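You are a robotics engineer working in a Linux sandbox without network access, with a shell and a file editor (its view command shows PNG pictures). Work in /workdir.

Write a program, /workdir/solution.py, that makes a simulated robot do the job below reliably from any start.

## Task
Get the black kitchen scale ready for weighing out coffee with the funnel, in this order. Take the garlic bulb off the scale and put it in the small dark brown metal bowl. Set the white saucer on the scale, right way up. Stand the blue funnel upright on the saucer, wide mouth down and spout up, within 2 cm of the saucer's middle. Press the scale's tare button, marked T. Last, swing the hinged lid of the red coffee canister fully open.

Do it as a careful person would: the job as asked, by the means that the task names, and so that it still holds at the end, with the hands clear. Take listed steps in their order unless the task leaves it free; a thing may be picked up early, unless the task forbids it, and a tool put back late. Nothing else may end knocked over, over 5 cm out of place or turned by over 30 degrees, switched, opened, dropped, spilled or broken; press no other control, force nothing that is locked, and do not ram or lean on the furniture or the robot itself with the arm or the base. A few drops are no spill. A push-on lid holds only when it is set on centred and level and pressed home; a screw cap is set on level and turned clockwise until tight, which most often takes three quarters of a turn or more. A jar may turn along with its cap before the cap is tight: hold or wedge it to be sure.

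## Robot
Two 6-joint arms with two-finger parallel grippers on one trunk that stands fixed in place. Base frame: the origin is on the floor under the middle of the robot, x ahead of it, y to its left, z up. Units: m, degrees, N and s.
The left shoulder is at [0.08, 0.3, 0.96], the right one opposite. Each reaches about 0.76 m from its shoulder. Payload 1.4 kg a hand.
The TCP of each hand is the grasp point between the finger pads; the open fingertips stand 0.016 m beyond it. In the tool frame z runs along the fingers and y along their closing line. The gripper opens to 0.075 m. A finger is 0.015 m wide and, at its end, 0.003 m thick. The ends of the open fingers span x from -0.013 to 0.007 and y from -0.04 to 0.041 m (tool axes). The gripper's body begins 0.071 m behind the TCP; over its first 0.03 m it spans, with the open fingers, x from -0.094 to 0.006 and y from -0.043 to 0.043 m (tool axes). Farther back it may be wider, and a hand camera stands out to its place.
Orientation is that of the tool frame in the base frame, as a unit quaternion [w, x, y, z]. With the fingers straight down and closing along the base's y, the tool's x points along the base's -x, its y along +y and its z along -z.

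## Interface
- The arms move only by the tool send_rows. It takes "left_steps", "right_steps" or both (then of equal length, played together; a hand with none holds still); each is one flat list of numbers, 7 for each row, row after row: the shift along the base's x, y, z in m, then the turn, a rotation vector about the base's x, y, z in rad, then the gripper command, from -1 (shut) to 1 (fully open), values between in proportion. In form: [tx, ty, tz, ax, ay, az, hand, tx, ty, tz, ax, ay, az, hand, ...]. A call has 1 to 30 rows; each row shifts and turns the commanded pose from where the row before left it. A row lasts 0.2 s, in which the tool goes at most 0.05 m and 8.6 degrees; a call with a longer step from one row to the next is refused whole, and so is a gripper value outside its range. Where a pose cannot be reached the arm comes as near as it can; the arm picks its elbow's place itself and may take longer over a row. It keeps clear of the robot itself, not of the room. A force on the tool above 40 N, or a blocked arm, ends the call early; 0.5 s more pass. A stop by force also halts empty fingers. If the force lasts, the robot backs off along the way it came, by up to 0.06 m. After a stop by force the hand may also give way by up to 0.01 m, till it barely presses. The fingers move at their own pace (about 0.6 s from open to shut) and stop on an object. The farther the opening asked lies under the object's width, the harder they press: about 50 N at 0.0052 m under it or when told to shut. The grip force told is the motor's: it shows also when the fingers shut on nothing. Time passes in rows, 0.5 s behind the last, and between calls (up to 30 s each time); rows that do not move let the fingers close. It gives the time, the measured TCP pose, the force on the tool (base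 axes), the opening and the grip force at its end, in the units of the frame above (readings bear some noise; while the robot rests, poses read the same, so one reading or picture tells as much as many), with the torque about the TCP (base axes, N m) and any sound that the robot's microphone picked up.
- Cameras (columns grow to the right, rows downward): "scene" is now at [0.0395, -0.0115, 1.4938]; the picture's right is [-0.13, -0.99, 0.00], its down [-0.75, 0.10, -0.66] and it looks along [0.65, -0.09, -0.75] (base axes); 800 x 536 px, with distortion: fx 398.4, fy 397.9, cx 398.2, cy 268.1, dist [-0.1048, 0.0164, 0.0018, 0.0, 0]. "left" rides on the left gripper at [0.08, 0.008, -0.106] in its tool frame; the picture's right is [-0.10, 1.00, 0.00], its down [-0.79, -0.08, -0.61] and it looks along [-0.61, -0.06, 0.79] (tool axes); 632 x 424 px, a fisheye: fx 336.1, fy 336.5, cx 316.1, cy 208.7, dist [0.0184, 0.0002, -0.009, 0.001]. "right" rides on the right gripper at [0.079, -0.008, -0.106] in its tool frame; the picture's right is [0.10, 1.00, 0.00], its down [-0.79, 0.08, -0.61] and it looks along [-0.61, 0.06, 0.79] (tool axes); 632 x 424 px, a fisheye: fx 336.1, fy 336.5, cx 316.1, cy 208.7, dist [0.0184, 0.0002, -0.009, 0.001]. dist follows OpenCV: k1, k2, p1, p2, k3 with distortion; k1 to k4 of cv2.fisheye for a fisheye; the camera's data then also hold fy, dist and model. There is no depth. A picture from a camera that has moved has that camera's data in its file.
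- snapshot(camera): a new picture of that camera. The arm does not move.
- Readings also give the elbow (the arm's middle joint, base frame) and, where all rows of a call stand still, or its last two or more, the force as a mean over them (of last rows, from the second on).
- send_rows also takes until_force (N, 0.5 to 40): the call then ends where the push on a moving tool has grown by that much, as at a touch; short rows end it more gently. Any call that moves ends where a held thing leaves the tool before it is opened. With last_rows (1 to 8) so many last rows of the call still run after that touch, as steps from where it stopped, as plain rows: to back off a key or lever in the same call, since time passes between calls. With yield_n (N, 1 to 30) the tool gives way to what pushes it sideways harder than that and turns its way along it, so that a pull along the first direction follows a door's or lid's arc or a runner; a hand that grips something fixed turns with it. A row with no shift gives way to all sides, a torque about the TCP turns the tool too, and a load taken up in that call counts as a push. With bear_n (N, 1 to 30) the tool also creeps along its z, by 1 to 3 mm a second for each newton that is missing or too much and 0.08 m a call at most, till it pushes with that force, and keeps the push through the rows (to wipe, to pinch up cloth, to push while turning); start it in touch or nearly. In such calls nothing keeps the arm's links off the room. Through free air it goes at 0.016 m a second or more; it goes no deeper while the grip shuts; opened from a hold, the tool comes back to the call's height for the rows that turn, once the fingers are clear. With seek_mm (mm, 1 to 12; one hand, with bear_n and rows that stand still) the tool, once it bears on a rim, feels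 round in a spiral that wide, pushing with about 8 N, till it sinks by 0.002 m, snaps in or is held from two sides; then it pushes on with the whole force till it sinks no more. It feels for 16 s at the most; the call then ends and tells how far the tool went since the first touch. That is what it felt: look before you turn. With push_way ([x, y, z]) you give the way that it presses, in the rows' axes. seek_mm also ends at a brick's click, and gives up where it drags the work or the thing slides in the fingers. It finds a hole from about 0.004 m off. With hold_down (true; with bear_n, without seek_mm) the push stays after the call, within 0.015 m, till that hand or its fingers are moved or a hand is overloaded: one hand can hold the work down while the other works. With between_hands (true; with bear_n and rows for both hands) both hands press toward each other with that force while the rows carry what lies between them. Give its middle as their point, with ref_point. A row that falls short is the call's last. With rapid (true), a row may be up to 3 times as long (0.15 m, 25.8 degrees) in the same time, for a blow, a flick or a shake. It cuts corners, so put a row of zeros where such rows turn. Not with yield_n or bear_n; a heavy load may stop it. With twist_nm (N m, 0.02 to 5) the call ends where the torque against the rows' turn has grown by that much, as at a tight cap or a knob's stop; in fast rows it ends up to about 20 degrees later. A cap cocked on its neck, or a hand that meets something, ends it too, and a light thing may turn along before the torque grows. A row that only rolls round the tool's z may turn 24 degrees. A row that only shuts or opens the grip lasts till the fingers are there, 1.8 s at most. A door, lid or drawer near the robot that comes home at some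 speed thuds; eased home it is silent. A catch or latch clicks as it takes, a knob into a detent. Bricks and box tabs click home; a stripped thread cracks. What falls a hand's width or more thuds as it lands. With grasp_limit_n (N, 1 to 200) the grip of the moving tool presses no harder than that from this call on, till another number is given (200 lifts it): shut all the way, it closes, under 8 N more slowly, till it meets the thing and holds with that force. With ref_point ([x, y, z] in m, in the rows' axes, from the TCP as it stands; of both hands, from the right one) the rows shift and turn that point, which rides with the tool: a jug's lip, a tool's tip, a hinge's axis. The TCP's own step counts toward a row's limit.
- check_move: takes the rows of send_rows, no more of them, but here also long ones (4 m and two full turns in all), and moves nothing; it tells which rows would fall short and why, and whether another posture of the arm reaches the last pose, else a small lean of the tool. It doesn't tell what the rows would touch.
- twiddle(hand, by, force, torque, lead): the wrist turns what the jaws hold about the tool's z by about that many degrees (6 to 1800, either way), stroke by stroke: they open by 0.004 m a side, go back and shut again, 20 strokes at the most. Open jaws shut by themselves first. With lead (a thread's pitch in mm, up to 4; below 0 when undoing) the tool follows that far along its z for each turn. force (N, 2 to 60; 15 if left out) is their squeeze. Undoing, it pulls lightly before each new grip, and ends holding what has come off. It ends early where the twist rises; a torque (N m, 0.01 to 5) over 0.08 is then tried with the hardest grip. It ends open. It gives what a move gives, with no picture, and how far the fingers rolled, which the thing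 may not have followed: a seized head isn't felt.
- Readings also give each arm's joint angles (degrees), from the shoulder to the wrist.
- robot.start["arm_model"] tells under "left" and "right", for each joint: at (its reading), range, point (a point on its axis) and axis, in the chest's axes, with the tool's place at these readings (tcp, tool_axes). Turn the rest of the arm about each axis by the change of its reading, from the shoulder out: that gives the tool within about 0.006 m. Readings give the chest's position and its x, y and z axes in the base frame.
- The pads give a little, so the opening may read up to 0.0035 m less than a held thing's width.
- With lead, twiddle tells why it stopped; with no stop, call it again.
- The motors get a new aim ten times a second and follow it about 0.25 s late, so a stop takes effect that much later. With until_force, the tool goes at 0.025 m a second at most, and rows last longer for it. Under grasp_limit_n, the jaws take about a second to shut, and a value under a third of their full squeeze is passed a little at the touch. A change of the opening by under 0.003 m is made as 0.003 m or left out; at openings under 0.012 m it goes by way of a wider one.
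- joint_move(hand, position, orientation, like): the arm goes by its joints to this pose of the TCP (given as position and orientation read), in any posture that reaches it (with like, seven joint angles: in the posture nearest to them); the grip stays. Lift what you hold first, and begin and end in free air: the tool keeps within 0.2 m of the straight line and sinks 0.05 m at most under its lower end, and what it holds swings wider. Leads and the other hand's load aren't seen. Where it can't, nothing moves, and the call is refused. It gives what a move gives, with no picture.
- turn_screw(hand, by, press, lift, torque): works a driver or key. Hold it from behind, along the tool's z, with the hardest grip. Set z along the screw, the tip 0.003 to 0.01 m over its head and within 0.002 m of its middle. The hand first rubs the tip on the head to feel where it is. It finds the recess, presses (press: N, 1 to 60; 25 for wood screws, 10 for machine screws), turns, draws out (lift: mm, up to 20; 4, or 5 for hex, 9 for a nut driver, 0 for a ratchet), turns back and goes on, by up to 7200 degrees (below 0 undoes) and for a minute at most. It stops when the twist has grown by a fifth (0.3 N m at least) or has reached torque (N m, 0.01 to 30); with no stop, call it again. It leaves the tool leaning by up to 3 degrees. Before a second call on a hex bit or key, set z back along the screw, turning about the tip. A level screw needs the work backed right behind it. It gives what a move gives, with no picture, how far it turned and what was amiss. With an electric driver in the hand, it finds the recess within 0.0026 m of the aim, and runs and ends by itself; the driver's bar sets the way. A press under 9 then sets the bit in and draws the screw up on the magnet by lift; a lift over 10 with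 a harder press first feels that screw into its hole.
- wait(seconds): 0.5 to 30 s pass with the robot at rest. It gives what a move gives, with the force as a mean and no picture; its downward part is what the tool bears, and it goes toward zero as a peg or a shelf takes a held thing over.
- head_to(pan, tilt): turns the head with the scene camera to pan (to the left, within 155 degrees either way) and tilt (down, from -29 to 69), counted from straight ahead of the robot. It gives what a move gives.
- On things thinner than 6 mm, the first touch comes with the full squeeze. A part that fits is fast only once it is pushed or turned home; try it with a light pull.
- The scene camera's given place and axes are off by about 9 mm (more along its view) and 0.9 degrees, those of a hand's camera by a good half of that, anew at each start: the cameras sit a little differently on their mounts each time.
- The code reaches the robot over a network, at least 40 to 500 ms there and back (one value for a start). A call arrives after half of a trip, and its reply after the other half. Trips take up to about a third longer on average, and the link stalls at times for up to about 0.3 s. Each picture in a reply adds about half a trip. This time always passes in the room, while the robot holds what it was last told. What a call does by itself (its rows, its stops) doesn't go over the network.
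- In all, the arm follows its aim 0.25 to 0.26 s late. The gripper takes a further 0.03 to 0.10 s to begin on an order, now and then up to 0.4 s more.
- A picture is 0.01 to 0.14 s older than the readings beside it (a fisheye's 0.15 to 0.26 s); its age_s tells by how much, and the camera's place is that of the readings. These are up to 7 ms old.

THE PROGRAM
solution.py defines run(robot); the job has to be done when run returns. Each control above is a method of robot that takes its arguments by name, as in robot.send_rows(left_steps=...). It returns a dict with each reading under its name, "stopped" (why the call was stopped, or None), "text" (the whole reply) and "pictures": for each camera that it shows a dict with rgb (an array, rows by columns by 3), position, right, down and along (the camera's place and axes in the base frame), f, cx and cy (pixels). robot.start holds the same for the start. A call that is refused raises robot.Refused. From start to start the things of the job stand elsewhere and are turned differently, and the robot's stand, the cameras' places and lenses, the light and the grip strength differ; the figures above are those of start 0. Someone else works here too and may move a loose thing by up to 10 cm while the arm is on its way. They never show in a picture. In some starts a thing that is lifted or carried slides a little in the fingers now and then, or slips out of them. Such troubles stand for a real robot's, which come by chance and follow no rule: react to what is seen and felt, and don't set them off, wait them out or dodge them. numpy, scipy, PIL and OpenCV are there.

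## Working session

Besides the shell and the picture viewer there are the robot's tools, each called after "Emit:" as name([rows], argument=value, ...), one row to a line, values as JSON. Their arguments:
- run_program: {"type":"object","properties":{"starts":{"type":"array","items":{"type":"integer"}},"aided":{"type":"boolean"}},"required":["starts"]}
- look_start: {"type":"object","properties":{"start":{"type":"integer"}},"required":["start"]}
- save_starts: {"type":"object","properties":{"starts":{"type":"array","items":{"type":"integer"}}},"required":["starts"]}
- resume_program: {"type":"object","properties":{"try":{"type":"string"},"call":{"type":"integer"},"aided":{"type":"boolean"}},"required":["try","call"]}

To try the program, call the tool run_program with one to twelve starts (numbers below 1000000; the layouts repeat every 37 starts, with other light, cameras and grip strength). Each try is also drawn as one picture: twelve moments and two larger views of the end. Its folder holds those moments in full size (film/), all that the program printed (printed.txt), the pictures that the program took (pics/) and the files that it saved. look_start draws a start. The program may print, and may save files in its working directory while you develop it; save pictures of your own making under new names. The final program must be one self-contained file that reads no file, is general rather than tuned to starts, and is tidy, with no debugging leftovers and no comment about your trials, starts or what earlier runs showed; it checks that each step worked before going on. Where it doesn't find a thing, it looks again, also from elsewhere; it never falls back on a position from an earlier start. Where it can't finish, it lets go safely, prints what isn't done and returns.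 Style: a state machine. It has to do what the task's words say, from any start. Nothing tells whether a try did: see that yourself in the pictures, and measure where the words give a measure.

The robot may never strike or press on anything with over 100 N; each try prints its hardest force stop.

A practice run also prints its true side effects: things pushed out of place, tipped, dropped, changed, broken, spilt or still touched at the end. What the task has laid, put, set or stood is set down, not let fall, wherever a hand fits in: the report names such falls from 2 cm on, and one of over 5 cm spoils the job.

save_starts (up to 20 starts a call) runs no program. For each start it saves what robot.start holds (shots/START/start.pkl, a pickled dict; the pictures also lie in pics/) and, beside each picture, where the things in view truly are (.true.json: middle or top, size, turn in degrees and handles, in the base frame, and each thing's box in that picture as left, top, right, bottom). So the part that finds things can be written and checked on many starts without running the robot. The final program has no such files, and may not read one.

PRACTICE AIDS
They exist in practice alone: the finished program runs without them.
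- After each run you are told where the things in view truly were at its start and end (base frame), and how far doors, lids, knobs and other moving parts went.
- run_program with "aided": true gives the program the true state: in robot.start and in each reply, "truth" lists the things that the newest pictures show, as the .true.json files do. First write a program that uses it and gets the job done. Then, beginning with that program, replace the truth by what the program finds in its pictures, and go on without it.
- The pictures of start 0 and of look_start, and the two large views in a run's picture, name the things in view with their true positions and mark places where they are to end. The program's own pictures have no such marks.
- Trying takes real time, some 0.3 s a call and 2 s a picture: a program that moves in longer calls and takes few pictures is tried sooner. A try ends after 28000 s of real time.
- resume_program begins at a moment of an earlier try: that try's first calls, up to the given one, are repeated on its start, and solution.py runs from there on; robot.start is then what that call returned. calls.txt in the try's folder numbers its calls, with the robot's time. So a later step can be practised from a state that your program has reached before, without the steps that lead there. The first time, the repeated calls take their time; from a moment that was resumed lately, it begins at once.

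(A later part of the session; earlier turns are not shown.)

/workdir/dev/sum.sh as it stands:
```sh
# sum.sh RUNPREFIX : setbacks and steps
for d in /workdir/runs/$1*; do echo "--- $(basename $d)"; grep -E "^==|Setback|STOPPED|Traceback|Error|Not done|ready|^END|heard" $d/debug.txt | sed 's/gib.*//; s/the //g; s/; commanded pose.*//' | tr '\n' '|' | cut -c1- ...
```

Emit:
run_program(starts=[56,71,42,43,46,47,48,49,50,51], aided=true)

```text
start 56: the program ran to its end; ended at 535 s after 370 calls; force stops 0; side effects: none; picture: runs/025_start56/film.png
truly, at the start (base frame, m): garlic middle [0.668, 0.102, 0.936], turned -90.0 degrees; copper bowl middle [0.518, -0.175, 0.93], turned 140.0 degrees; saucer middle [0.547, 0.33, 0.911], turned -84.0 degrees; kitchen scale pan top [0.648, 0.05, 0.918], turned -90.0 degrees; funnel middle [0.662, -0.175, 0.962], turned -90.0 degrees; kitchen scale tare button middle [0.544, -0.005, 0.919], slid to -0.0 (shut 0.0, open 0.002); coffee canister lid middle [0.708, 0.25, 0.989], turned to -0.0 degrees (shut 0.0, open 105.0); coffee canister middle [0.71, 0.25, 0.942], turned -90.0 degrees; matches box middle [0.73, -0.29, 0.915], turned -90.0 degrees; kitchen scale middle [0.63, 0.05, 0.909], turned -90.0 degrees; utensil unit top drawer middle [0.694, -0.165, 0.719], slid to 0.0 (shut 0.0, open 0.43); front right gas knob middle [0.61, 0.6, 0.919], turned to 0.0 degrees (shut 0.0, open 180.0); oven door middle [0.458, -0.697, 0.888], turned to -0.0 degrees (shut 0.0, open 88.0); back right gas knob middle [0.61, 0.663, 0.919], turned to 0.0 degrees (shut 0.0, open 180.0)
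truly, at the end (base frame, m): garlic middle [0.513, -0.182, 0.924], turned -114.0 degrees; copper bowl middle [0.517, -0.176, 0.93], turned 141.0 degrees; saucer middle [0.649, 0.047, 0.929], turned -111.0 degrees; funnel middle [0.647, 0.035, 1.0], turned -94.0 degrees; kitchen scale tare button middle [0.544, -0.005, 0.919], slid to -0.0 (shut 0.0, open 0.002); coffee canister lid middle [0.761, 0.25, 1.03], turned to 105.0 degrees (shut 0.0, open 105.0); silicone pot grip middle [0.4, -0.492, 1.051], turned -90.0 degrees; silicone pot grip middle [0.4, -0.575, 1.051], turned -90.0 degrees; oven function knob middle [0.441, -0.527, 1.18], turned to 0.0 degrees (shut 0.0, open 120.0); printed tea towel middle [0.4, -0.682, 0.968], its own corners [[0.39, -0.624, 0.824], [0.395, -0.733, 0.823], [0.403, -0.736, 0.862], [0.409, -0.625, 0.859]], 6% lying open
truly, parts that move: kitchen scale tare button slides from 0 (shut) to 2 (open) mm: -0 at the start, -0 to 1.3 on the way, -0 at the end; coffee canister lid turns from 0 (shut) to 105 (open) degrees: -0 at the start, -0 to 105 on the way, 105 at the end; utensil unit top drawer slides from 0 (shut) to 430 (open) mm: 0 at the start, 0 to 0 on the way, 0 at the end; front right gas knob turns from 0 (shut) to 180 (open) degrees: 0 at the start, 0 to 0 on the way, 0 at the end; oven door turns from 0 (shut) to 88 (open) degrees: -0 at the start, -0 to -0 on the way, -0 at the end; back right gas knob turns from 0 (shut) to 180 (open) degrees: 0 at the start, 0 to 0 on the way, 0 at the end; oven function knob turns from 0 (shut) to 120 (open) degrees: 0 at the start, 0 to 0 on the way, 0 at the end; back middle gas knob turns from 0 (shut) to 180 (open) degrees: 0 at the start, 0 to 0 on the way, 0 at the end

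start 71: the program ran to its end; ended at 542 s after 339 calls; force stops 0; side effects: none; picture: runs/025_start71/film.png
truly, at the start (base frame, m): garlic middle [0.579, -0.007, 0.936], turned -141.0 degrees; copper bowl middle [0.549, -0.215, 0.93], turned -94.0 degrees; saucer middle [0.561, 0.247, 0.911], turned 79.0 degrees; kitchen scale pan top [0.648, 0.0, 0.918], turned -90.0 degrees; funnel middle [0.721, -0.18, 0.962], turned -90.0 degrees; kitchen scale tare button middle [0.544, -0.055, 0.919], slid to -0.0 (shut 0.0, open 0.002); coffee canister lid middle [0.708, 0.2, 0.989], turned to -0.0 degrees (shut 0.0, open 105.0); silicone pot grip middle [0.4, -0.542, 1.051], turned -90.0 degrees; front right gas knob middle [0.61, 0.55, 0.919], turned to 0.0 degrees (shut 0.0, open 180.0); matches box middle [0.73, -0.34, 0.915], turned -90.0 degrees; coffee canister middle [0.71, 0.2, 0.942], turned -90.0 degrees; utensil unit top drawer middle [0.694, -0.215, 0.719], slid to 0.0 (shut 0.0, open 0.43); kitchen scale middle [0.63, 0.0, 0.909], turned -90.0 degrees; back right gas knob middle [0.61, 0.613, 0.919], turned to 0.0 degrees (shut 0.0, open 180.0); back middle gas knob middle [0.61, 0.675, 0.919], turned to 0.0 degrees (shut 0.0, open 180.0)
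truly, at the end (base frame, m): garlic middle [0.54, -0.217, 0.924], turned -173.0 degrees; copper bowl middle [0.549, -0.215, 0.93], turned -94.0 degrees; saucer middle [0.648, -0.003, 0.929], turned 75.0 degrees; funnel middle [0.645, -0.014, 1.0], turned -106.0 degrees; kitchen scale tare button middle [0.544, -0.055, 0.919], slid to -0.0 (shut 0.0, open 0.002); coffee canister lid middle [0.76, 0.194, 1.03], turned to 105.0 degrees (shut 0.0, open 105.0); silicone pot grip middle [0.4, -0.542, 1.051], turned -90.0 degrees; silicone pot grip middle [0.4, -0.626, 1.051], turned -90.0 degrees; oven function knob middle [0.441, -0.577, 1.18], turned to 0.0 degrees (shut 0.0, open 120.0)
truly, parts that move: kitchen scale tare button slides from 0 (shut) to 2 (open) mm: -0 at the start, -0 to 2 on the way, -0 at the end; coffee canister lid turns from 0 (shut) to 105 (open) degrees: -0 at the start, -0 to 105 on the way, 105 at the end; front right gas knob turns from 0 (shut) to 180 (open) degrees: 0 at the start, 0 to 0 on the way, 0 at the end; utensil unit top drawer slides from 0 (shut) to 430 (open) mm: 0 at the start, 0 to 0 on the way, 0 at the end; back right gas knob turns from 0 (shut) to 180 (open) degrees: 0 at the start, 0 to 0 on the way, 0 at the end; back middle gas knob turns from 0 (shut) to 180 (open) degrees: 0 at the start, 0 to 0 on the way, 0 at the end; oven function knob turns from 0 (shut) to 120 (open) degrees: 0 at the start, 0 to 0 on the way, 0 at the end; utensil unit second drawer slides from 0 (shut) to 430 (open) mm: 0 at the start, 0 to 0 on the way, 0 at the end

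start 42: the program ran to its end; ended at 541 s after 398 calls; force stops 0; side effects: none; picture: runs/025_start42/film.png
truly, at the start (base frame, m): garlic middle [0.574, -0.034, 0.936], turned -8.0 degrees; copper bowl middle [0.454, -0.242, 0.93], turned 63.0 degrees; saucer middle [0.488, 0.199, 0.911], turned -39.0 degrees; kitchen scale pan top [0.598, 0.0, 0.918], turned -90.0 degrees; funnel middle [0.662, -0.174, 0.962], turned -90.0 degrees; kitchen scale tare button middle [0.494, -0.055, 0.919], slid to -0.0 (shut 0.0, open 0.002); coffee canister lid middle [0.658, 0.2, 0.989], turned to -0.0 degrees (shut 0.0, open 105.0); silicone pot grip middle [0.35, -0.542, 1.051], turned -90.0 degrees; front right gas knob middle [0.56, 0.55, 0.919], turned to 0.0 degrees (shut 0.0, open 180.0); coffee canister middle [0.66, 0.2, 0.942], turned -90.0 degrees; matches box middle [0.68, -0.34, 0.915], turned -90.0 degrees; utensil unit top drawer middle [0.644, -0.215, 0.719], slid to 0.0 (shut 0.0, open 0.43); back right gas knob middle [0.56, 0.613, 0.919], turned to 0.0 degrees (shut 0.0, open 180.0); kitchen scale middle [0.58, 0.0, 0.909], turned -90.0 degrees
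truly, at the end (base frame, m): garlic middle [0.456, -0.24, 0.924], turned -33.0 degrees; copper bowl middle [0.453, -0.243, 0.93], turned 65.0 degrees; saucer middle [0.597, -0.004, 0.929], turned -50.0 degrees; funnel middle [0.602, -0.015, 1.0], turned -75.0 degrees; kitchen scale tare button middle [0.494, -0.055, 0.919], slid to -0.0 (shut 0.0, open 0.002); coffee canister lid middle [0.716, 0.203, 1.03], turned to 105.0 degrees (shut 0.0, open 105.0); silicone pot grip middle [0.35, -0.542, 1.051], turned -90.0 degrees; silicone pot grip middle [0.35, -0.626, 1.051], turned -90.0 degrees; oven function knob middle [0.391, -0.577, 1.18], turned to 0.0 degrees (shut 0.0, open 120.0); front right gas knob middle [0.56, 0.55, 0.919], turned to 0.0 degrees (shut 0.0, open 180.0); strainer middle [0.6, -0.423, 1.291], turned -90.0 degrees
truly, parts that move: kitchen scale tare button slides from 0 (shut) to 2 (open) mm: -0 at the start, -0 to 2 on the way, -0 at the end; coffee canister lid turns from 0 (shut) to 105 (open) degrees: -0 at the start, -0 to 105 on the way, 105 at the end; front right gas knob turns from 0 (shut) to 180 (open) degrees: 0 at the start, 0 to 0 on the way, 0 at the end; utensil unit top drawer slides from 0 (shut) to 430 (open) mm: 0 at the start, 0 to 0 on the way, 0 at the end; back right gas knob turns from 0 (shut) to 180 (open) degrees: 0 at the start, 0 to 0 on the way, 0 at the end; oven function knob turns from 0 (shut) to 120 (open) degrees: 0 at the start, 0 to 0 on the way, 0 at the end; kettle whistle turns from 0 (shut) to 70 (open) degrees: -0 at the start, -0 to -0 on the way, -0 at the end

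start 43: the program ran to its end; ended at 509 s after 344 calls; force stops 0; side effects: none; picture: runs/025_start43/film.png
truly, at the start (base frame, m): garlic middle [0.61, 0.055, 0.936], turned 0.0 degrees; copper bowl middle [0.463, -0.261, 0.93], turned -22.0 degrees; saucer middle [0.501, 0.178, 0.911], turned -175.0 degrees; kitchen scale pan top [0.598, 0.0, 0.918], turned -90.0 degrees; funnel middle [0.622, -0.179, 0.962], turned -90.0 degrees; kitchen scale tare button middle [0.494, -0.055, 0.919], slid to -0.0 (shut 0.0, open 0.002); coffee canister lid middle [0.658, 0.2, 0.989], turned to -0.0 degrees (shut 0.0, open 105.0); silicone pot grip middle [0.35, -0.542, 1.051], turned -90.0 degrees; front right gas knob middle [0.56, 0.55, 0.919], turned to 0.0 degrees (shut 0.0, open 180.0); coffee canister middle [0.66, 0.2, 0.942], turned -90.0 degrees; matches box middle [0.68, -0.34, 0.915], turned -90.0 degrees; utensil unit top drawer middle [0.644, -0.215, 0.719], slid to 0.0 (shut 0.0, open 0.43); back right gas knob middle [0.56, 0.613, 0.919], turned to 0.0 degrees (shut 0.0, open 180.0); kitchen scale middle [0.58, 0.0, 0.909], turned -90.0 degrees
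truly, at the end (base frame, m): garlic middle [0.465, -0.261, 0.923], turned -38.0 degrees; copper bowl middle [0.463, -0.262, 0.93], turned -23.0 degrees; saucer middle [0.599, -0.003, 0.929], turned 172.0 degrees; funnel middle [0.603, -0.014, 1.0], turned -76.0 degrees; kitchen scale tare button middle [0.494, -0.055, 0.919], slid to -0.0 (shut 0.0, open 0.002); coffee canister lid middle [0.713, 0.197, 1.03], turned to 105.0 degrees (shut 0.0, open 105.0); silicone pot grip middle [0.35, -0.542, 1.051], turned -90.0 degrees; silicone pot grip middle [0.35, -0.626, 1.051], turned -90.0 degrees; oven function knob middle [0.391, -0.577, 1.18], turned to 0.0 degrees (shut 0.0, open 120.0); front right gas knob middle [0.56, 0.55, 0.919], turned to 0.0 degrees (shut 0.0, open 180.0); strainer middle [0.6, -0.423, 1.291], turned -90.0 degrees
truly, parts that move: kitchen scale tare button slides from 0 (shut) to 2 (open) mm: -0 at the start, -0 to 2 on the way, -0 at the end; coffee canister lid turns from 0 (shut) to 105 (open) degrees: -0 at the start, -0 to 105 on the way, 105 at the end; front right gas knob turns from 0 (shut) to 180 (open) degrees: 0 at the start, 0 to 0 on the way, 0 at the end; utensil unit top drawer slides from 0 (shut) to 430 (open) mm: 0 at the start, 0 to 0 on the way, 0 at the end; back right gas knob turns from 0 (shut) to 180 (open) degrees: 0 at the start, 0 to 0 on the way, 0 at the end; oven function knob turns from 0 (shut) to 120 (open) degrees: 0 at the start, 0 to 0 on the way, 0 at the end; utensil unit second drawer slides from 0 (shut) to 430 (open) mm: 0 at the start, 0 to 0 on the way, 0 at the end; kettle whistle turns from 0 (shut) to 70 (open) degrees: -0 at the start, -0 to -0 on the way, -0 at the end

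start 46: the program ran to its end; ended at 455 s after 344 calls; force stops 0; side effects: none; picture: runs/025_start46/film.png
truly, at the start (base frame, m): garlic middle [0.573, 0.042, 0.936], turned 177.0 degrees; copper bowl middle [0.496, -0.303, 0.93], turned -137.0 degrees; saucer middle [0.464, 0.183, 0.911], turned 12.0 degrees; kitchen scale pan top [0.598, 0.0, 0.918], turned -90.0 degrees; funnel middle [0.643, -0.171, 0.962], turned -90.0 degrees; kitchen scale tare button middle [0.494, -0.055, 0.919], slid to -0.0 (shut 0.0, open 0.002); coffee canister lid middle [0.658, 0.2, 0.989], turned to -0.0 degrees (shut 0.0, open 105.0); silicone pot grip middle [0.35, -0.542, 1.051], turned -90.0 degrees; front right gas knob middle [0.56, 0.55, 0.919], turned to 0.0 degrees (shut 0.0, open 180.0); coffee canister middle [0.66, 0.2, 0.942], turned -90.0 degrees; silicone pot grip middle [0.35, -0.626, 1.051], turned -90.0 degrees; matches box middle [0.68, -0.34, 0.915], turned -90.0 degrees; utensil unit top drawer middle [0.644, -0.215, 0.719], slid to 0.0 (shut 0.0, open 0.43); back right gas knob middle [0.56, 0.613, 0.919], turned to 0.0 degrees (shut 0.0, open 180.0); kitchen scale middle [0.58, 0.0, 0.909], turned -90.0 degrees; oven function knob middle [0.391, -0.577, 1.18], turned to 0.0 degrees (shut 0.0, open 120.0)
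truly, at the end (base frame, m): garlic middle [0.487, -0.301, 0.924], turned 143.0 degrees; copper bowl middle [0.496, -0.304, 0.93], turned -141.0 degrees; saucer middle [0.597, -0.002, 0.929], turned -6.0 degrees; funnel middle [0.601, -0.014, 1.0], turned -73.0 degrees; kitchen scale tare button middle [0.494, -0.055, 0.919], slid to -0.0 (shut 0.0, open 0.002); coffee canister lid middle [0.716, 0.198, 1.03], turned to 105.0 degrees (shut 0.0, open 105.0); silicone pot grip middle [0.35, -0.542, 1.051], turned -90.0 degrees; silicone pot grip middle [0.35, -0.626, 1.051], turned -90.0 degrees; oven function knob middle [0.391, -0.577, 1.18], turned to 0.0 degrees (shut 0.0, open 120.0); front right gas knob middle [0.56, 0.55, 0.919], turned to 0.0 degrees (shut 0.0, open 180.0); strainer middle [0.6, -0.423, 1.291], turned -90.0 degrees
truly, parts that move: kitchen scale tare button slides from 0 (shut) to 2 (open) mm: -0 at the start, -0 to 2 on the way, -0 at the end; coffee canister lid turns from 0 (shut) to 105 (open) degrees: -0 at the start, -0 to 105 on the way, 105 at the end; front right gas knob turns from 0 (shut) to 180 (open) degrees: 0 at the start, 0 to 0 on the way, 0 at the end; utensil unit top drawer slides from 0 (shut) to 430 (open) mm: 0 at the start, 0 to 0 on the way, 0 at the end; back right gas knob turns from 0 (shut) to 180 (open) degrees: 0 at the start, 0 to 0 on the way, 0 at the end; oven function knob turns from 0 (shut) to 120 (open) degrees: 0 at the start, 0 to 0 on the way, 0 at the end; back middle gas knob turns from 0 (shut) to 180 (open) degrees: 0 at the start, 0 to 0 on the way, 0 at the end; kettle whistle turns from 0 (shut) to 70 (open) degrees: -0 at the start, -0 to -0 on the way, -0 at the end

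start 47: the program ran to its end; ended at 496 s after 341 calls; force stops 0; side effects: none; picture: runs/025_start47/film.png
truly, at the start (base frame, m): garlic middle [0.524, 0.084, 0.936], turned 107.0 degrees; copper bowl middle [0.46, -0.117, 0.93], turned 57.0 degrees; saucer middle [0.498, 0.293, 0.911], turned -179.0 degrees; kitchen scale pan top [0.598, 0.05, 0.918], turned -90.0 degrees; funnel middle [0.67, -0.167, 0.962], turned -90.0 degrees; kitchen scale tare button middle [0.494, -0.005, 0.919], slid to -0.0 (shut 0.0, open 0.002); coffee canister lid middle [0.658, 0.25, 0.989], turned to -0.0 degrees (shut 0.0, open 105.0); silicone pot grip middle [0.35, -0.492, 1.051], turned -90.0 degrees; coffee canister middle [0.66, 0.25, 0.942], turned -90.0 degrees; kitchen scale middle [0.58, 0.05, 0.909], turned -90.0 degrees; matches box middle [0.68, -0.29, 0.915], turned -90.0 degrees; printed tea towel middle [0.35, -0.682, 0.968], its own corners [[0.34, -0.624, 0.824], [0.345, -0.733, 0.823], [0.353, -0.736, 0.862], [0.359, -0.625, 0.859]], 6% lying open; front right gas knob middle [0.56, 0.6, 0.919], turned to 0.0 degrees (shut 0.0, open 180.0); utensil unit top drawer middle [0.644, -0.165, 0.719], slid to 0.0 (shut 0.0, open 0.43); oven door middle [0.408, -0.697, 0.888], turned to -0.0 degrees (shut 0.0, open 88.0); back right gas knob middle [0.56, 0.663, 0.919], turned to 0.0 degrees (shut 0.0, open 180.0)
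truly, at the end (base frame, m): garlic middle [0.46, -0.114, 0.923], turned 84.0 degrees; copper bowl middle [0.46, -0.117, 0.93], turned 57.0 degrees; saucer middle [0.599, 0.044, 0.929], turned 162.0 degrees; kitchen scale pan top [0.598, 0.05, 0.918], turned -90.0 degrees; funnel middle [0.602, 0.035, 1.001], turned -71.0 degrees; kitchen scale tare button middle [0.494, -0.005, 0.919], slid to -0.0 (shut 0.0, open 0.002); coffee canister lid middle [0.719, 0.245, 1.03], turned to 105.0 degrees (shut 0.0, open 105.0); silicone pot grip middle [0.35, -0.492, 1.051], turned -90.0 degrees; silicone pot grip middle [0.35, -0.575, 1.051], turned -90.0 degrees; oven function knob middle [0.391, -0.527, 1.18], turned to 0.0 degrees (shut 0.0, open 120.0); printed tea towel middle [0.35, -0.682, 0.968], its own corners [[0.34, -0.624, 0.824], [0.345, -0.733, 0.823], [0.353, -0.736, 0.862], [0.359, -0.625, 0.859]], 6% lying open; strainer middle [0.6, -0.373, 1.291], turned -90.0 degrees; coffee canister middle [0.665, 0.248, 0.942], turned -93.0 degrees; kitchen scale middle [0.58, 0.05, 0.909], turned -90.0 degrees
truly, parts that move: kitchen scale tare button slides from 0 (shut) to 2 (open) mm: -0 at the start, -0 to 2 on the way, -0 at the end; coffee canister lid turns from 0 (shut) to 105 (open) degrees: -0 at the start, -0 to 105 on the way, 105 at the end; front right gas knob turns from 0 (shut) to 180 (open) degrees: 0 at the start, 0 to 0 on the way, 0 at the end; utensil unit top drawer slides from 0 (shut) to 430 (open) mm: 0 at the start, 0 to 0 on the way, 0 at the end; oven door turns from 0 (shut) to 88 (open) degrees: -0 at the start, -0 to -0 on the way, -0 at the end; back right gas knob turns from 0 (shut) to 180 (open) degrees: 0 at the start, 0 to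 0 on the way, 0 at the end; oven function knob turns from 0 (shut) to 120 (open) degrees: 0 at the start, 0 to 0 on the way, 0 at the end; utensil unit second drawer slides from 0 (shut) to 430 (open) mm: 0 at the start, 0 to 0 on the way, 0 at the end

start 48: the program ran to its end; ended at 659 s after 439 calls; force stops 0; side effects: none; picture: runs/025_start48/film.png
truly, at the start (base frame, m): garlic middle [0.591, -0.011, 0.936], turned -119.0 degrees; copper bowl middle [0.486, -0.272, 0.93], turned 157.0 degrees; saucer middle [0.48, 0.256, 0.911], turned -146.0 degrees; kitchen scale pan top [0.598, 0.0, 0.918], turned -90.0 degrees; funnel middle [0.658, -0.195, 0.962], turned -90.0 degrees; kitchen scale tare button middle [0.494, -0.055, 0.919], slid to -0.0 (shut 0.0, open 0.002); coffee canister lid middle [0.658, 0.2, 0.989], turned to -0.0 degrees (shut 0.0, open 105.0); front right gas knob middle [0.56, 0.55, 0.919], turned to 0.0 degrees (shut 0.0, open 180.0); coffee canister middle [0.66, 0.2, 0.942], turned -90.0 degrees; matches box middle [0.68, -0.34, 0.915], turned -90.0 degrees; utensil unit top drawer middle [0.644, -0.215, 0.719], slid to 0.0 (shut 0.0, open 0.43); back right gas knob middle [0.56, 0.613, 0.919], turned to 0.0 degrees (shut 0.0, open 180.0); kitchen scale middle [0.58, 0.0, 0.909], turned -90.0 degrees; printed tea towel middle [0.35, -0.732, 0.968], its own corners [[0.34, -0.674, 0.824], [0.345, -0.783, 0.823], [0.353, -0.786, 0.862], [0.359, -0.675, 0.859]], 6% lying open
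truly, at the end (base frame, m): garlic middle [0.478, -0.277, 0.924], turned -142.0 degrees; copper bowl middle [0.486, -0.273, 0.93], turned 157.0 degrees; saucer middle [0.598, -0.003, 0.929], turned -169.0 degrees; funnel middle [0.6, -0.012, 1.001], turned -73.0 degrees; kitchen scale tare button middle [0.494, -0.055, 0.919], slid to -0.0 (shut 0.0, open 0.002); coffee canister lid middle [0.715, 0.198, 1.03], turned to 105.0 degrees (shut 0.0, open 105.0); silicone pot grip middle [0.35, -0.542, 1.051], turned -90.0 degrees; oven function knob middle [0.391, -0.577, 1.18], turned to 0.0 degrees (shut 0.0, open 120.0); silicone pot grip middle [0.35, -0.626, 1.051], turned -90.0 degrees; front right gas knob middle [0.56, 0.55, 0.919], turned to 0.0 degrees (shut 0.0, open 180.0); strainer middle [0.6, -0.423, 1.291], turned -90.0 degrees; coffee canister middle [0.66, 0.199, 0.942], turned -91.0 degrees; printed tea towel middle [0.35, -0.732, 0.968], its own corners [[0.34, -0.674, 0.824], [0.345, -0.783, 0.823], [0.353, -0.786, 0.862], [0.359, -0.675, 0.859]], 6% lying open
truly, parts that move: kitchen scale tare button slides from 0 (shut) to 2 (open) mm: -0 at the start, -0 to 2 on the way, -0 at the end; coffee canister lid turns from 0 (shut) to 105 (open) degrees: -0 at the start, -0 to 105 on the way, 105 at the end; front right gas knob turns from 0 (shut) to 180 (open) degrees: 0 at the start, 0 to 0 on the way, 0 at the end; utensil unit top drawer slides from 0 (shut) to 430 (open) mm: 0 at the start, 0 to 0 on the way, 0 at the end; back right gas knob turns from 0 (shut) to 180 (open) degrees: 0 at the start, 0 to 0 on the way, 0 at the end; oven function knob turns from 0 (shut) to 120 (open) degrees: 0 at the start, 0 to 0 on the way, 0 at the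 end; utensil unit second drawer slides from 0 (shut) to 430 (open) mm: 0 at the start, 0 to 0 on the way, 0 at the end; back middle gas knob turns from 0 (shut) to 180 (open) degrees: 0 at the start, 0 to 0 on the way, 0 at the end

start 49: the program ran to its end; ended at 506 s after 350 calls; force stops 0; side effects: none; picture: runs/025_start49/film.png
truly, at the start (base frame, m): garlic middle [0.607, -0.035, 0.936], turned 151.0 degrees; copper bowl middle [0.534, -0.271, 0.93], turned -89.0 degrees; saucer middle [0.531, 0.236, 0.911], turned -61.0 degrees; kitchen scale pan top [0.648, 0.0, 0.918], turned -90.0 degrees; funnel middle [0.715, -0.206, 0.962], turned -90.0 degrees; kitchen scale tare button middle [0.544, -0.055, 0.919], slid to -0.0 (shut 0.0, open 0.002); coffee canister lid middle [0.708, 0.2, 0.989], turned to -0.0 degrees (shut 0.0, open 105.0); front right gas knob middle [0.61, 0.55, 0.919], turned to 0.0 degrees (shut 0.0, open 180.0); coffee canister middle [0.71, 0.2, 0.942], turned -90.0 degrees; back right gas knob middle [0.61, 0.613, 0.919], turned to 0.0 degrees (shut 0.0, open 180.0); kitchen scale middle [0.63, 0.0, 0.909], turned -90.0 degrees; matches box middle [0.73, -0.34, 0.915], turned -90.0 degrees; utensil unit top drawer middle [0.694, -0.215, 0.719], slid to 0.0 (shut 0.0, open 0.43); back middle gas knob middle [0.61, 0.675, 0.919], turned to 0.0 degrees (shut 0.0, open 180.0); printed tea towel middle [0.4, -0.732, 0.968], its own corners [[0.39, -0.674, 0.824], [0.395, -0.783, 0.823], [0.403, -0.786, 0.862], [0.409, -0.675, 0.859]], 6% lying open
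truly, at the end (base frame, m): garlic middle [0.527, -0.266, 0.924], turned 149.0 degrees; copper bowl middle [0.533, -0.27, 0.93], turned -91.0 degrees; saucer middle [0.649, -0.003, 0.929], turned -73.0 degrees; funnel middle [0.65, -0.013, 1.0], turned -76.0 degrees; kitchen scale tare button middle [0.544, -0.055, 0.919], slid to -0.0 (shut 0.0, open 0.002); coffee canister lid middle [0.765, 0.199, 1.03], turned to 105.0 degrees (shut 0.0, open 105.0); silicone pot grip middle [0.4, -0.542, 1.051], turned -90.0 degrees; silicone pot grip middle [0.4, -0.626, 1.051], turned -90.0 degrees; oven function knob middle [0.441, -0.577, 1.18], turned to 0.0 degrees (shut 0.0, open 120.0)
truly, parts that move: kitchen scale tare button slides from 0 (shut) to 2 (open) mm: -0 at the start, -0 to 2 on the way, -0 at the end; coffee canister lid turns from 0 (shut) to 105 (open) degrees: -0 at the start, -0 to 105 on the way, 105 at the end; front right gas knob turns from 0 (shut) to 180 (open) degrees: 0 at the start, 0 to 0 on the way, 0 at the end; back right gas knob turns from 0 (shut) to 180 (open) degrees: 0 at the start, 0 to 0 on the way, 0 at the end; utensil unit top drawer slides from 0 (shut) to 430 (open) mm: 0 at the start, 0 to 0 on the way, 0 at the end; back middle gas knob turns from 0 (shut) to 180 (open) degrees: 0 at the start, 0 to 0 on the way, 0 at the end; oven function knob turns from 0 (shut) to 120 (open) degrees: 0 at the start, 0 to 0 on the way, 0 at the end; utensil unit second drawer slides from 0 (shut) to 430 (open) mm: 0 at the start, 0 to 0 on the way, 0 at the end

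start 50: the program ran to its end; ended at 501 s after 322 calls; force stops 0; side effects: none; picture: runs/025_start50/film.png
truly, at the start (base frame, m): garlic middle [0.522, 0.024, 0.936], turned 86.0 degrees; copper bowl middle [0.451, -0.257, 0.93], turned 90.0 degrees; saucer middle [0.526, 0.24, 0.911], turned 81.0 degrees; kitchen scale pan top [0.598, 0.0, 0.918], turned -90.0 degrees; funnel middle [0.626, -0.225, 0.962], turned -90.0 degrees; kitchen scale tare button middle [0.494, -0.055, 0.919], slid to -0.0 (shut 0.0, open 0.002); coffee canister lid middle [0.658, 0.2, 0.989], turned to -0.0 degrees (shut 0.0, open 105.0); silicone pot grip middle [0.35, -0.542, 1.051], turned -90.0 degrees; front right gas knob middle [0.56, 0.55, 0.919], turned to 0.0 degrees (shut 0.0, open 180.0); coffee canister middle [0.66, 0.2, 0.942], turned -90.0 degrees; matches box middle [0.68, -0.34, 0.915], turned -90.0 degrees; utensil unit top drawer middle [0.644, -0.215, 0.719], slid to 0.0 (shut 0.0, open 0.43); back right gas knob middle [0.56, 0.613, 0.919], turned to 0.0 degrees (shut 0.0, open 180.0); kitchen scale middle [0.58, 0.0, 0.909], turned -90.0 degrees; printed tea towel middle [0.35, -0.732, 0.968], its own corners [[0.34, -0.674, 0.824], [0.345, -0.783, 0.823], [0.353, -0.786, 0.862], [0.359, -0.675, 0.859]], 6% lying open
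truly, at the end (base frame, m): garlic middle [0.45, -0.254, 0.924], turned 48.0 degrees; copper bowl middle [0.45, -0.258, 0.93], turned 90.0 degrees; saucer middle [0.597, -0.003, 0.929], turned 62.0 degrees; funnel middle [0.601, -0.014, 1.0], turned -72.0 degrees; kitchen scale tare button middle [0.494, -0.055, 0.919], slid to -0.0 (shut 0.0, open 0.002); coffee canister lid middle [0.717, 0.201, 1.03], turned to 105.0 degrees (shut 0.0, open 105.0); silicone pot grip middle [0.35, -0.542, 1.051], turned -90.0 degrees; silicone pot grip middle [0.35, -0.626, 1.051], turned -90.0 degrees; oven function knob middle [0.391, -0.577, 1.18], turned to 0.0 degrees (shut 0.0, open 120.0); front right gas knob middle [0.56, 0.55, 0.919], turned to 0.0 degrees (shut 0.0, open 180.0); strainer middle [0.6, -0.423, 1.291], turned -90.0 degrees
truly, parts that move: kitchen scale tare button slides from 0 (shut) to 2 (open) mm: -0 at the start, -0 to 2 on the way, -0 at the end; coffee canister lid turns from 0 (shut) to 105 (open) degrees: -0 at the start, -0 to 105 on the way, 105 at the end; front right gas knob turns from 0 (shut) to 180 (open) degrees: 0 at the start, 0 to 0 on the way, 0 at the end; utensil unit top drawer slides from 0 (shut) to 430 (open) mm: 0 at the start, 0 to 0 on the way, 0 at the end; back right gas knob turns from 0 (shut) to 180 (open) degrees: 0 at the start, 0 to 0 on the way, 0 at the end; oven function knob turns from 0 (shut) to 120 (open) degrees: 0 at the start, 0 to 0 on the way, 0 at the end; utensil unit second drawer slides from 0 (shut) to 430 (open) mm: 0 at the start, 0 to 0 on the way, 0 at the end; back middle gas knob turns from 0 (shut) to 180 (open) degrees: 0 at the start, 0 to 0 on the way, 0 at the end

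start 51: the program ran to its end; ended at 617 s after 349 calls; force stops 0; side effects: none; picture: runs/025_start51/film.png
truly, at the start (base frame, m): garlic middle [0.587, -0.009, 0.936], turned 164.0 degrees; copper bowl middle [0.508, -0.176, 0.93], turned 108.0 degrees; saucer middle [0.501, 0.32, 0.911], turned 92.0 degrees; kitchen scale pan top [0.598, 0.05, 0.918], turned -90.0 degrees; funnel middle [0.647, -0.151, 0.962], turned -90.0 degrees; kitchen scale tare button middle [0.494, -0.005, 0.919], slid to -0.0 (shut 0.0, open 0.002); coffee canister lid middle [0.658, 0.25, 0.989], turned to -0.0 degrees (shut 0.0, open 105.0); silicone pot grip middle [0.35, -0.492, 1.051], turned -90.0 degrees; coffee canister middle [0.66, 0.25, 0.942], turned -90.0 degrees; kitchen scale middle [0.58, 0.05, 0.909], turned -90.0 degrees; matches box middle [0.68, -0.29, 0.915], turned -90.0 degrees; printed tea towel middle [0.35, -0.682, 0.968], its own corners [[0.34, -0.624, 0.824], [0.345, -0.733, 0.823], [0.353, -0.736, 0.862], [0.359, -0.625, 0.859]], 6% lying open; front right gas knob middle [0.56, 0.6, 0.919], turned to 0.0 degrees (shut 0.0, open 180.0); utensil unit top drawer middle [0.644, -0.165, 0.719], slid to 0.0 (shut 0.0, open 0.43); oven door middle [0.408, -0.697, 0.888], turned to -0.0 degrees (shut 0.0, open 88.0); back right gas knob middle [0.56, 0.663, 0.919], turned to 0.0 degrees (shut 0.0, open 180.0)
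truly, at the end (base frame, m): garlic middle [0.454, -0.095, 0.924], turned 160.0 degrees; copper bowl middle [0.464, -0.096, 0.93], turned 112.0 degrees; saucer middle [0.598, 0.047, 0.929], turned 67.0 degrees; kitchen scale pan top [0.598, 0.05, 0.918], turned -90.0 degrees; funnel middle [0.602, 0.039, 1.001], turned -72.0 degrees; kitchen scale tare button middle [0.494, -0.005, 0.919], slid to -0.0 (shut 0.0, open 0.002); coffee canister lid middle [0.716, 0.246, 1.03], turned to 105.0 degrees (shut 0.0, open 105.0); silicone pot grip middle [0.35, -0.492, 1.051], turned -90.0 degrees; silicone pot grip middle [0.35, -0.575, 1.051], turned -90.0 degrees; oven function knob middle [0.391, -0.527, 1.18], turned to 0.0 degrees (shut 0.0, open 120.0); printed tea towel middle [0.35, -0.682, 0.968], its own corners [[0.34, -0.624, 0.824], [0.345, -0.733, 0.823], [0.353, -0.736, 0.862], [0.359, -0.625, 0.859]], 6% lying open; strainer middle [0.6, -0.373, 1.291], turned -90.0 degrees; coffee canister middle [0.662, 0.247, 0.942], turned -92.0 degrees; kitchen scale middle [0.58, 0.05, 0.909], turned -90.0 degrees
truly, parts that move: kitchen scale tare button slides from 0 (shut) to 2 (open) mm: -0 at the start, -0 to 2 on the way, -0 at the end; coffee canister lid turns from 0 (shut) to 105 (open) degrees: -0 at the start, -0 to 105 on the way, 105 at the end; front right gas knob turns from 0 (shut) to 180 (open) degrees: 0 at the start, 0 to 0 on the way, 0 at the end; utensil unit top drawer slides from 0 (shut) to 430 (open) mm: 0 at the start, 0 to 0 on the way, 0 at the end; oven door turns from 0 (shut) to 88 (open) degrees: -0 at the start, -0 to -0 on the way, -0 at the end; back right gas knob turns from 0 (shut) to 180 (open) degrees: 0 at the start,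 0 to 0 on the way, 0 at the end; oven function knob turns from 0 (shut) to 120 (open) degrees: 0 at the start, 0 to 0 on the way, 0 at the end; utensil unit second drawer slides from 0 (shut) to 430 (open) mm: 0 at the start, 0 to 0 on the way, 0 at the end
```

```bash
cd /workdir && sh dev/sum.sh 025 1500
```

```text
--- 025_start42
== garlic in bowl |== saucer on scale |== funnel on saucer |== scale tared | #157 heard click|== funnel on saucer |== scale tared | #233 heard click|== lid's catch undone |== lid's catch undone |== canister back in its place |== lid fully open |The scale is ready and canister is open.|END 398 540.8|

--- 025_start43
== garlic in bowl |== saucer on scale |== funnel on saucer |== scale tared | #165 heard click|== lid's catch undone |== lid's catch undone |== canister back in its place |== lid fully open |The scale is ready and canister is open.|END 344 508.7|

--- 025_start46
== garlic in bowl |== saucer on scale |Setback: saucer is not where it was.|== saucer on scale |== funnel on saucer |== scale tared | #164 heard click|== lid's catch undone |== lid's catch undone |== canister back in its place |== lid fully open |The scale is ready and canister is open.|END 344 455.2|

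--- 025_start47
== garlic in bowl |== saucer on scale |== funnel on saucer |== scale tared | #161 heard click|== lid's catch undone |== lid's catch undone |== canister back in its place |== lid fully open |The scale is ready and canister is open.|END 341 495.3|

--- 025_start48
== garlic in bowl |== saucer on scale |== funnel on saucer |== scale tared | #150 heard click|== lid's catch undone |== lid's catch undone |== lid's catch undone |Setback: left hand has missed lid.|== lid's catch undone |== canister back in its place |== lid fully open |The scale is ready and canister is open.|END 439 659.0|

--- 025_start49
== garlic in bowl |== saucer on scale |Setback: saucer is not where it was.|== saucer on scale |== funnel on saucer |== scale tared | #171 heard click| #172 heard click|== lid's catch undone |== lid's catch undone |== canister back in its place |== lid fully open |The scale is ready and canister is open.|END 350 505.6|

--- 025_start50
== garlic in bowl |== saucer on scale |== funnel on saucer |== scale tared | #148 heard click|== lid's catch undone |== lid's catch undone |== canister back in its place |== lid fully open |The scale is ready and canister is open.|END 322 500.8|

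--- 025_start51
== garlic in bowl |Setback: bowl is not where it was.|== saucer on scale |== funnel on saucer |== scale tared | #170 heard click|== lid's catch undone |== lid's catch undone |== canister back in its place |== lid fully open |The scale is ready and canister is open.|END 349 615.8|

--- 025_start56
== garlic in bowl |== garlic in bowl |== saucer on scale |== funnel on saucer |== scale tared | #191 heard click| #193 heard click|== lid's catch undone |== lid's catch undone |== canister back in its place |== lid fully open |The scale is ready and canister is open.|END 370 534.3|

--- 025_start71
== garlic in bowl |== saucer on scale |Setback: saucer is not where it was.|== saucer on scale |== funnel on saucer |== scale tared | #162 heard click|== lid's catch undone |== lid's catch undone |== canister back in its place |== lid fully open |The scale is ready and canister is open.|END 339 541.8|
```

```bash
cd /workdir && grep -E "look|==|search" runs/025_start42/debug.txt | sed -n '/funnel on/,$p' | head -44 | sed -E 's/can[+X](\([^)]*\))?(y[-0-9/]*)?//; s/bow[+X](\([^)]*\))?//; s/lid[+X][-0-9/]*//; s/sca\+(\([^)]*\))?//' | cut -c1-110; echo; sed -n '/#2[3-9][0-9] /p;/#30[0-9] /p;/^==/p' runs/025_start48/debug.txt | sed -n '8,75p' | cut -c1-135
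```

```text
== the funnel on the saucer gib True zero False
 #98 look right    sau+(1 0 -1) fun+(0 -0 -0)  
 #101 look right   sau+(1 0 -1) fun+(0 -0 -0)  
 #105 look right   sau+(1 0 -1) fun+(0 -0 -0)  
 #108 look right   sau+(1 0 -1) fun+(0 -0 -0)  
 #113 look right   sau+(1 0 -1) fun+(0 -0 0) 
 #116 look right   sau+(1 0 -1) fun+(1 -0 0) 
 #119 look right   sau+(1 0 -1) fun+(1 1 0) 
 #122 look right   sau+(1 0 -1) funX(-0 -0 3)L2/2  
 #123 look right   sau+(1 0 -1) funX(-0 -0 3)L2/2  
 #123 look right   sau+(1 0 -1) funX(-0 -0 3)L2/2  
 #123 look right   sau+(1 0 -1) fun+(4 2 3)L5/2  
 #129 look right   sau+(1 0 -1) funX(0 -0 6)L1/5  
 #129 look right   sau+(1 0 -1) funX(0 -0 6)L1/5  
 #129 look right   sau+(1 0 -1) fun+(2 1 6)L0/5  
 #138 look right    sau+(1 0 -1) fun+(-1 -4 9)L3/6  
 #143 look scene    sau+(1 0 -1) fun+(-4 -5 9)L5/6   
== the scale tared gib True zero False
 #144 look right    sau+(1 0 -1)   
 #147 look right    sau+(1 0 -1) fun+(-4 -5 9)L5/6  
 #153 look right    sau+(1 0 -1) fun+(-4 -6 9)L5/6 
 #166 look scene    sau+(1 -0 -1) fun+(-5 -6 9)L6/6   
== the funnel on the saucer gib True zero True
 #167 look right    sau+(1 -0 -1)   
 #170 look right   sau+(1 -0 -1) fun+(-4 -6 9)L6/6  
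 #176 look right   sau+(1 -0 -1) fun+(-5 -6 9)L6/6  
 #180 look right   sau+(1 -0 -1) fun+(-4 -6 9)L6/6  
 #184 look right   sau+(1 -0 -1) fun+(-5 -6 9)L6/6  
 #191 look right   sau+(1 -0 -1) funX(-4 -6 8)L6/6  
 #191 look right   sau+(1 0 -1) fun+(-8 -8 9)L12/6  
 #194 look right   fun+(-10 -9 8)L11/5  
 #197 look right   fun+(-2 -3 3)L2/3  
 #198 look scene    sau+(1 0 -1) fun+(1 1 3)L1/3  
 #199 look right   fun+(1 1 3)L2/3  
 #204 look right   fun+(-1 0 1)  
 #213 look right   sau+(2 1 -1) fun+(5 -2 7)L5/6  
 #218 look scene    sau+(2 1 -1) fun+(6 -2 8)L6/6   
== the scale tared gib True zero True
 #219 look right    sau+(2 1 -1)   
 #222 look right    sau+(2 1 -1) fun+(5 -3 8)L6/6  
 #228 look right    sau+(2 1 -1) fun+(5 -3 8)L6/6 
 #242 look scene    sau+(2 1 -1) fun+(5 -3 8)L6/6   
== the lid's catch undone gib True zero True
 #243 look left    sau+(2 1 -1)   

 #231 grip 0.0227 53.9 0.0742 30.0
 #232 t346 r -> (484 154 939) h63 t58 r-0  err [ 0.  1. 11.] 0.2deg lead [-12.  12. -16.] w74.2
 #233 t348 r -> (484 154 939) h63 t58 r-0  err [ 1.  2. 11.] 1.4deg lead [-13.  11. -27.] w74.2
 #234 t349 l -> (447 221 997) h-44 t45 r1  err [ 0.  2. -9.] 1.4deg lead [ -0. -15.   5.] w22.7
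 #235 t351 r -> (484 154 939) h63 t58 r-0  err [ 1.  3. 10.] 2.0deg lead [-13.   7. -37.] w74.2
 #236 t352 l -> (447 221 998) h-44 t45 r1  err [ 0.  3. -9.] 1.6deg lead [ -1. -18.  14.] w22.7
 #237 t354 r -> (484 154 939) h63 t58 r-0  err [1. 3. 9.] 1.8deg lead [-14.   3. -46.] w74.2
 #238 t355 l -> (447 221 999) h-44 t45 r1  err [-0.  3. -9.] 1.8deg lead [ -1. -22.  23.] w22.7
 #239 t357 r -> (484 154 939) h63 t58 r-0  err [1. 4. 9.] 1.7deg lead [-14.  -2. -55.] w74.2
 #240 t358 l -> (447 221 999) h-44 t45 r1  err [-0.  3. -9.] 1.7deg lead [ -0. -25.  33.] w22.7
 #241 t360 r -> (484 154 939) h63 t58 r-0  err [1. 4. 8.] 1.3deg lead [-15.  -6. -64.] w74.2
 #242 t361 l -> (447 221 1000) h-44 t45 r1  err [1. 2. 5.] 1.2deg lead [ -1. -28.  27.] w22.7
 #243 t363 l -> (447 221 1015) h-44 t45 r1  err [ 4. -1.  8.] 2.1deg lead [ -5. -27.  19.] w23.0
 #244 t364 l -> (455 211 1035) h-45 t46 r0  err [-2.  9. -6.] 2.0deg lead [ 2. -9.  6.] w23.0
 #245 t366 r -> (485 158 948) h64 t59 r-1  err [ 2. -0.  3.] 0.7deg lead [-2.  1. -3.] w74.2
 #246 t368 l -> (455 211 1035) h-45 t46 r0  err [-1.  7. -5.] 2.0deg lead [  3. -15.  11.] w22.7
 #247 t369 l -> (455 211 1035) h-45 t46 r0  err [-1.  6. -4.] 1.7deg lead [  4. -21.  15.] w23.0
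 #248 grip 0.0458 0.1 0.0742 30.3
 #249 t373 l -> (419 250 1086) h-45 t46 r-1  err [-1. -0. -9.] 1.0deg lead [1. 0. 9.] w45.8
 #251 search_lid False 0.2s 
 #252 grip 0.0458 0.0 0.0749 0.0
 #253 t378 r -> (454 89 960) h64 t60 r-0  err [ 1.  1. -6.] 1.2deg lead [-1. -1.  6.] w74.9
 #255 look right  can+(-4 -4 -1)y-45/-51 sca+(0 0 -0) fun+(-0 -4 4)L3/3 lidX0/22 
 #256 t383 l -> (230 300 1050) h0 t22 r0 via1 err [ 0. -0. -1.] 0.5deg lead [-0. -0.  1.] w45.8
 #257 grip 0.0749 0.1 0.0749 0.0
 #258 t388 r -> (230 -300 1050) h0 t22 r0 via1 err [ 1. -1. -2.] 0.5deg lead [-1.  1.  2.] w74.9
 #261 look scene  can+(-2 -1 -1)y-49/-51 sca+ sau+(-0 0 -1) fun+(-0 -3 4)L3/3 bow+(4 -2 0) lidX0/22 
== the lid's catch undone gib True zero True
 #262 look right  can+(-2 1 -1)y-49/-51 sca+ sau+(-0 0 -1) fun+(-0 -3 4)L3/3 bow+(4 -2 0) lidX0/22 
 #263 t398 r -> (451 92 960) h63 t58 r-0 via1 err [ 0. -4.  1.] 0.8deg lead [-0.  4. -1.] w74.9
 #265 look right  can+(-4 -2 -1)y-49/-51 sca+(0 0 -0) fun+(-0 -3 4)L3/3 lidX0/22 
 #266 t402 r -> (458 107 958) h64 t58 r-0  err [2. 1. 3.] 0.8deg lead [-2.  3. -4.] w74.9
 #267 t403 r -> (458 107 958) h64 t58 r-0  err [1. 2. 3.] 0.7deg lead [-3.  1. -7.] w74.9
 #268 t404 r -> (458 107 958) h64 t58 r-0  err [-1.  1.  1.] 0.2deg lead [-2.  1. -8.] w74.9
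 #270 look right  can+(-4 -2 -1)y-51/-51 sca+(0 0 -0) fun+(-0 -3 4)L3/3 lidX0/22 
 #271 t408 r -> (474 140 952) h62 t58 r-0  err [-1. -1. -3.] 0.8deg lead [-1.  2. -4.] w74.9
 #272 t409 r -> (474 140 952) h62 t58 r-0  err [ 1. -0. -1.] 0.3deg lead [-1.  3. -3.] w74.9
 #274 look right  can+(-4 -3 -1)y-52/-51 sca+(0 0 -0) fun+(-0 -3 4)L3/3 lidX0/22 
 #275 t414 r -> (485 163 950) h61 t58 r-0  err [ 1. -3.  2.] 0.4deg lead [-2.  5. -6.] w74.9
 #276 grip 0.0749 0.0 0.0742 5.6
 #277 grip 0.0749 0.1 0.0742 30.8
 #279 look right  can+(-5 -2 -1)y-51/-50 sca+(0 0 -0) lidX0/21 
 #280 look left  can+(-4 -2 -1)y-51/-50 sca+(0 0 -0) bow+(4 -2 0) 
 #281 t424 l -> (425 268 1041) h-51 t46 r0 via1 err [-3. -1. -3.] 0.8deg lead [3. 1. 3.] w45.8
 #283 look left  can+(-4 -2 -1)y-49/-50 bow+(4 -2 0) lidX0/21 
 #284 t427 l -> (436 254 1024) h-49 t46 r0  err [2. 0. 5.] 1.1deg lead [ 2.  0. -3.] w45.8
 #285 t428 l -> (436 254 1024) h-49 t46 r0  err [ 1. -0. -1.] 0.3deg lead [ 0.  1. -2.] w45.8
 #287 look left  can+(-4 -2 -1)y-49/-50 bow+(4 -2 0) lidX0/20 
 #288 t432 l -> (447 240 1006) h-49 t46 r0  err [-1.  0.  1.] 0.2deg lead [ 2.  0. -3.] w45.8
 #290 look left  can+(-4 -2 -1)y-49/-50 bow+(4 -2 0) lidX0/20 
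 #291 t436 l -> (458 226 989) h-49 t46 r0  err [-2.  3.  4.] 0.6deg lead [ 4. -3. -7.] w45.8
 #292 t437 l -> (458 226 989) h-49 t46 r0  err [0. 2. 0.] 0.4deg lead [ 3. -5. -8.] w45.8
 #293 t438 l -> (458 226 989) h-49 t46 r0  err [ 1.  1. -0.] 0.3deg lead [ 3. -6. -8.] w45.8
 #295 look left  canX(-8 2 -1)y-49/-51 sca+(0 0 -0) lidX0/20 
 #296 t442 l -> (462 222 989) h-50 t46 r0  err [-0.  3. -0.] 0.2deg lead [ 3. -9. -7.] w45.8
 #297 t443 l -> (462 222 989) h-50 t46 r0  err [ 0.  2. -0.] 0.3deg lead [  3. -11.  -7.] w45.8
 #298 t444 l -> (462 222 989) h-50 t46 r0  err [ 1.  2. -0.] 0.5deg lead [  2. -13.  -7.] w45.8
 #299 t445 l -> (462 222 989) h-50 t46 r0  err [ 2.  1. -0.] 0.6deg lead [  0. -14.  -6.] w45.8
 #300 grip 0.0 41.5 0.0742 30.3
 #301 t449 l -> (426 260 1036) h-51 t45 r-1  err [-2. -2. -9.] 0.9deg lead [2. 2. 9.] w0.0
 #302 grip 0.0 41.4 0.0749 0.0
 #303 t453 r -> (457 93 962) h59 t58 r0  err [-0. -0. -8.] 1.1deg lead [0. 0. 8.] w74.9
 #304 t455 l -> (230 300 1050) h0 t22 r0 via1 err [ 1. -0. -2.] 0.4deg lead [-1.  0.  2.] w0.0
 #305 grip 0.0749 0.1 0.0749 0.0
 #306 t461 r -> (230 -300 1050) h0 t22 r0 via1 err [ 2. -1. -3.] 0.4deg lead [-2.  1.  3.] w74.9
 #309 look scene  can+(-2 -1 -1)y-50/-56 sca+ sau+(0 0 -1) fun+(-0 -3 4)L3/3 bow+(4 -2 0) lidX0/18 
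== the lid's catch undone gib True zero True
== the canister back in its place gib True zero True
```

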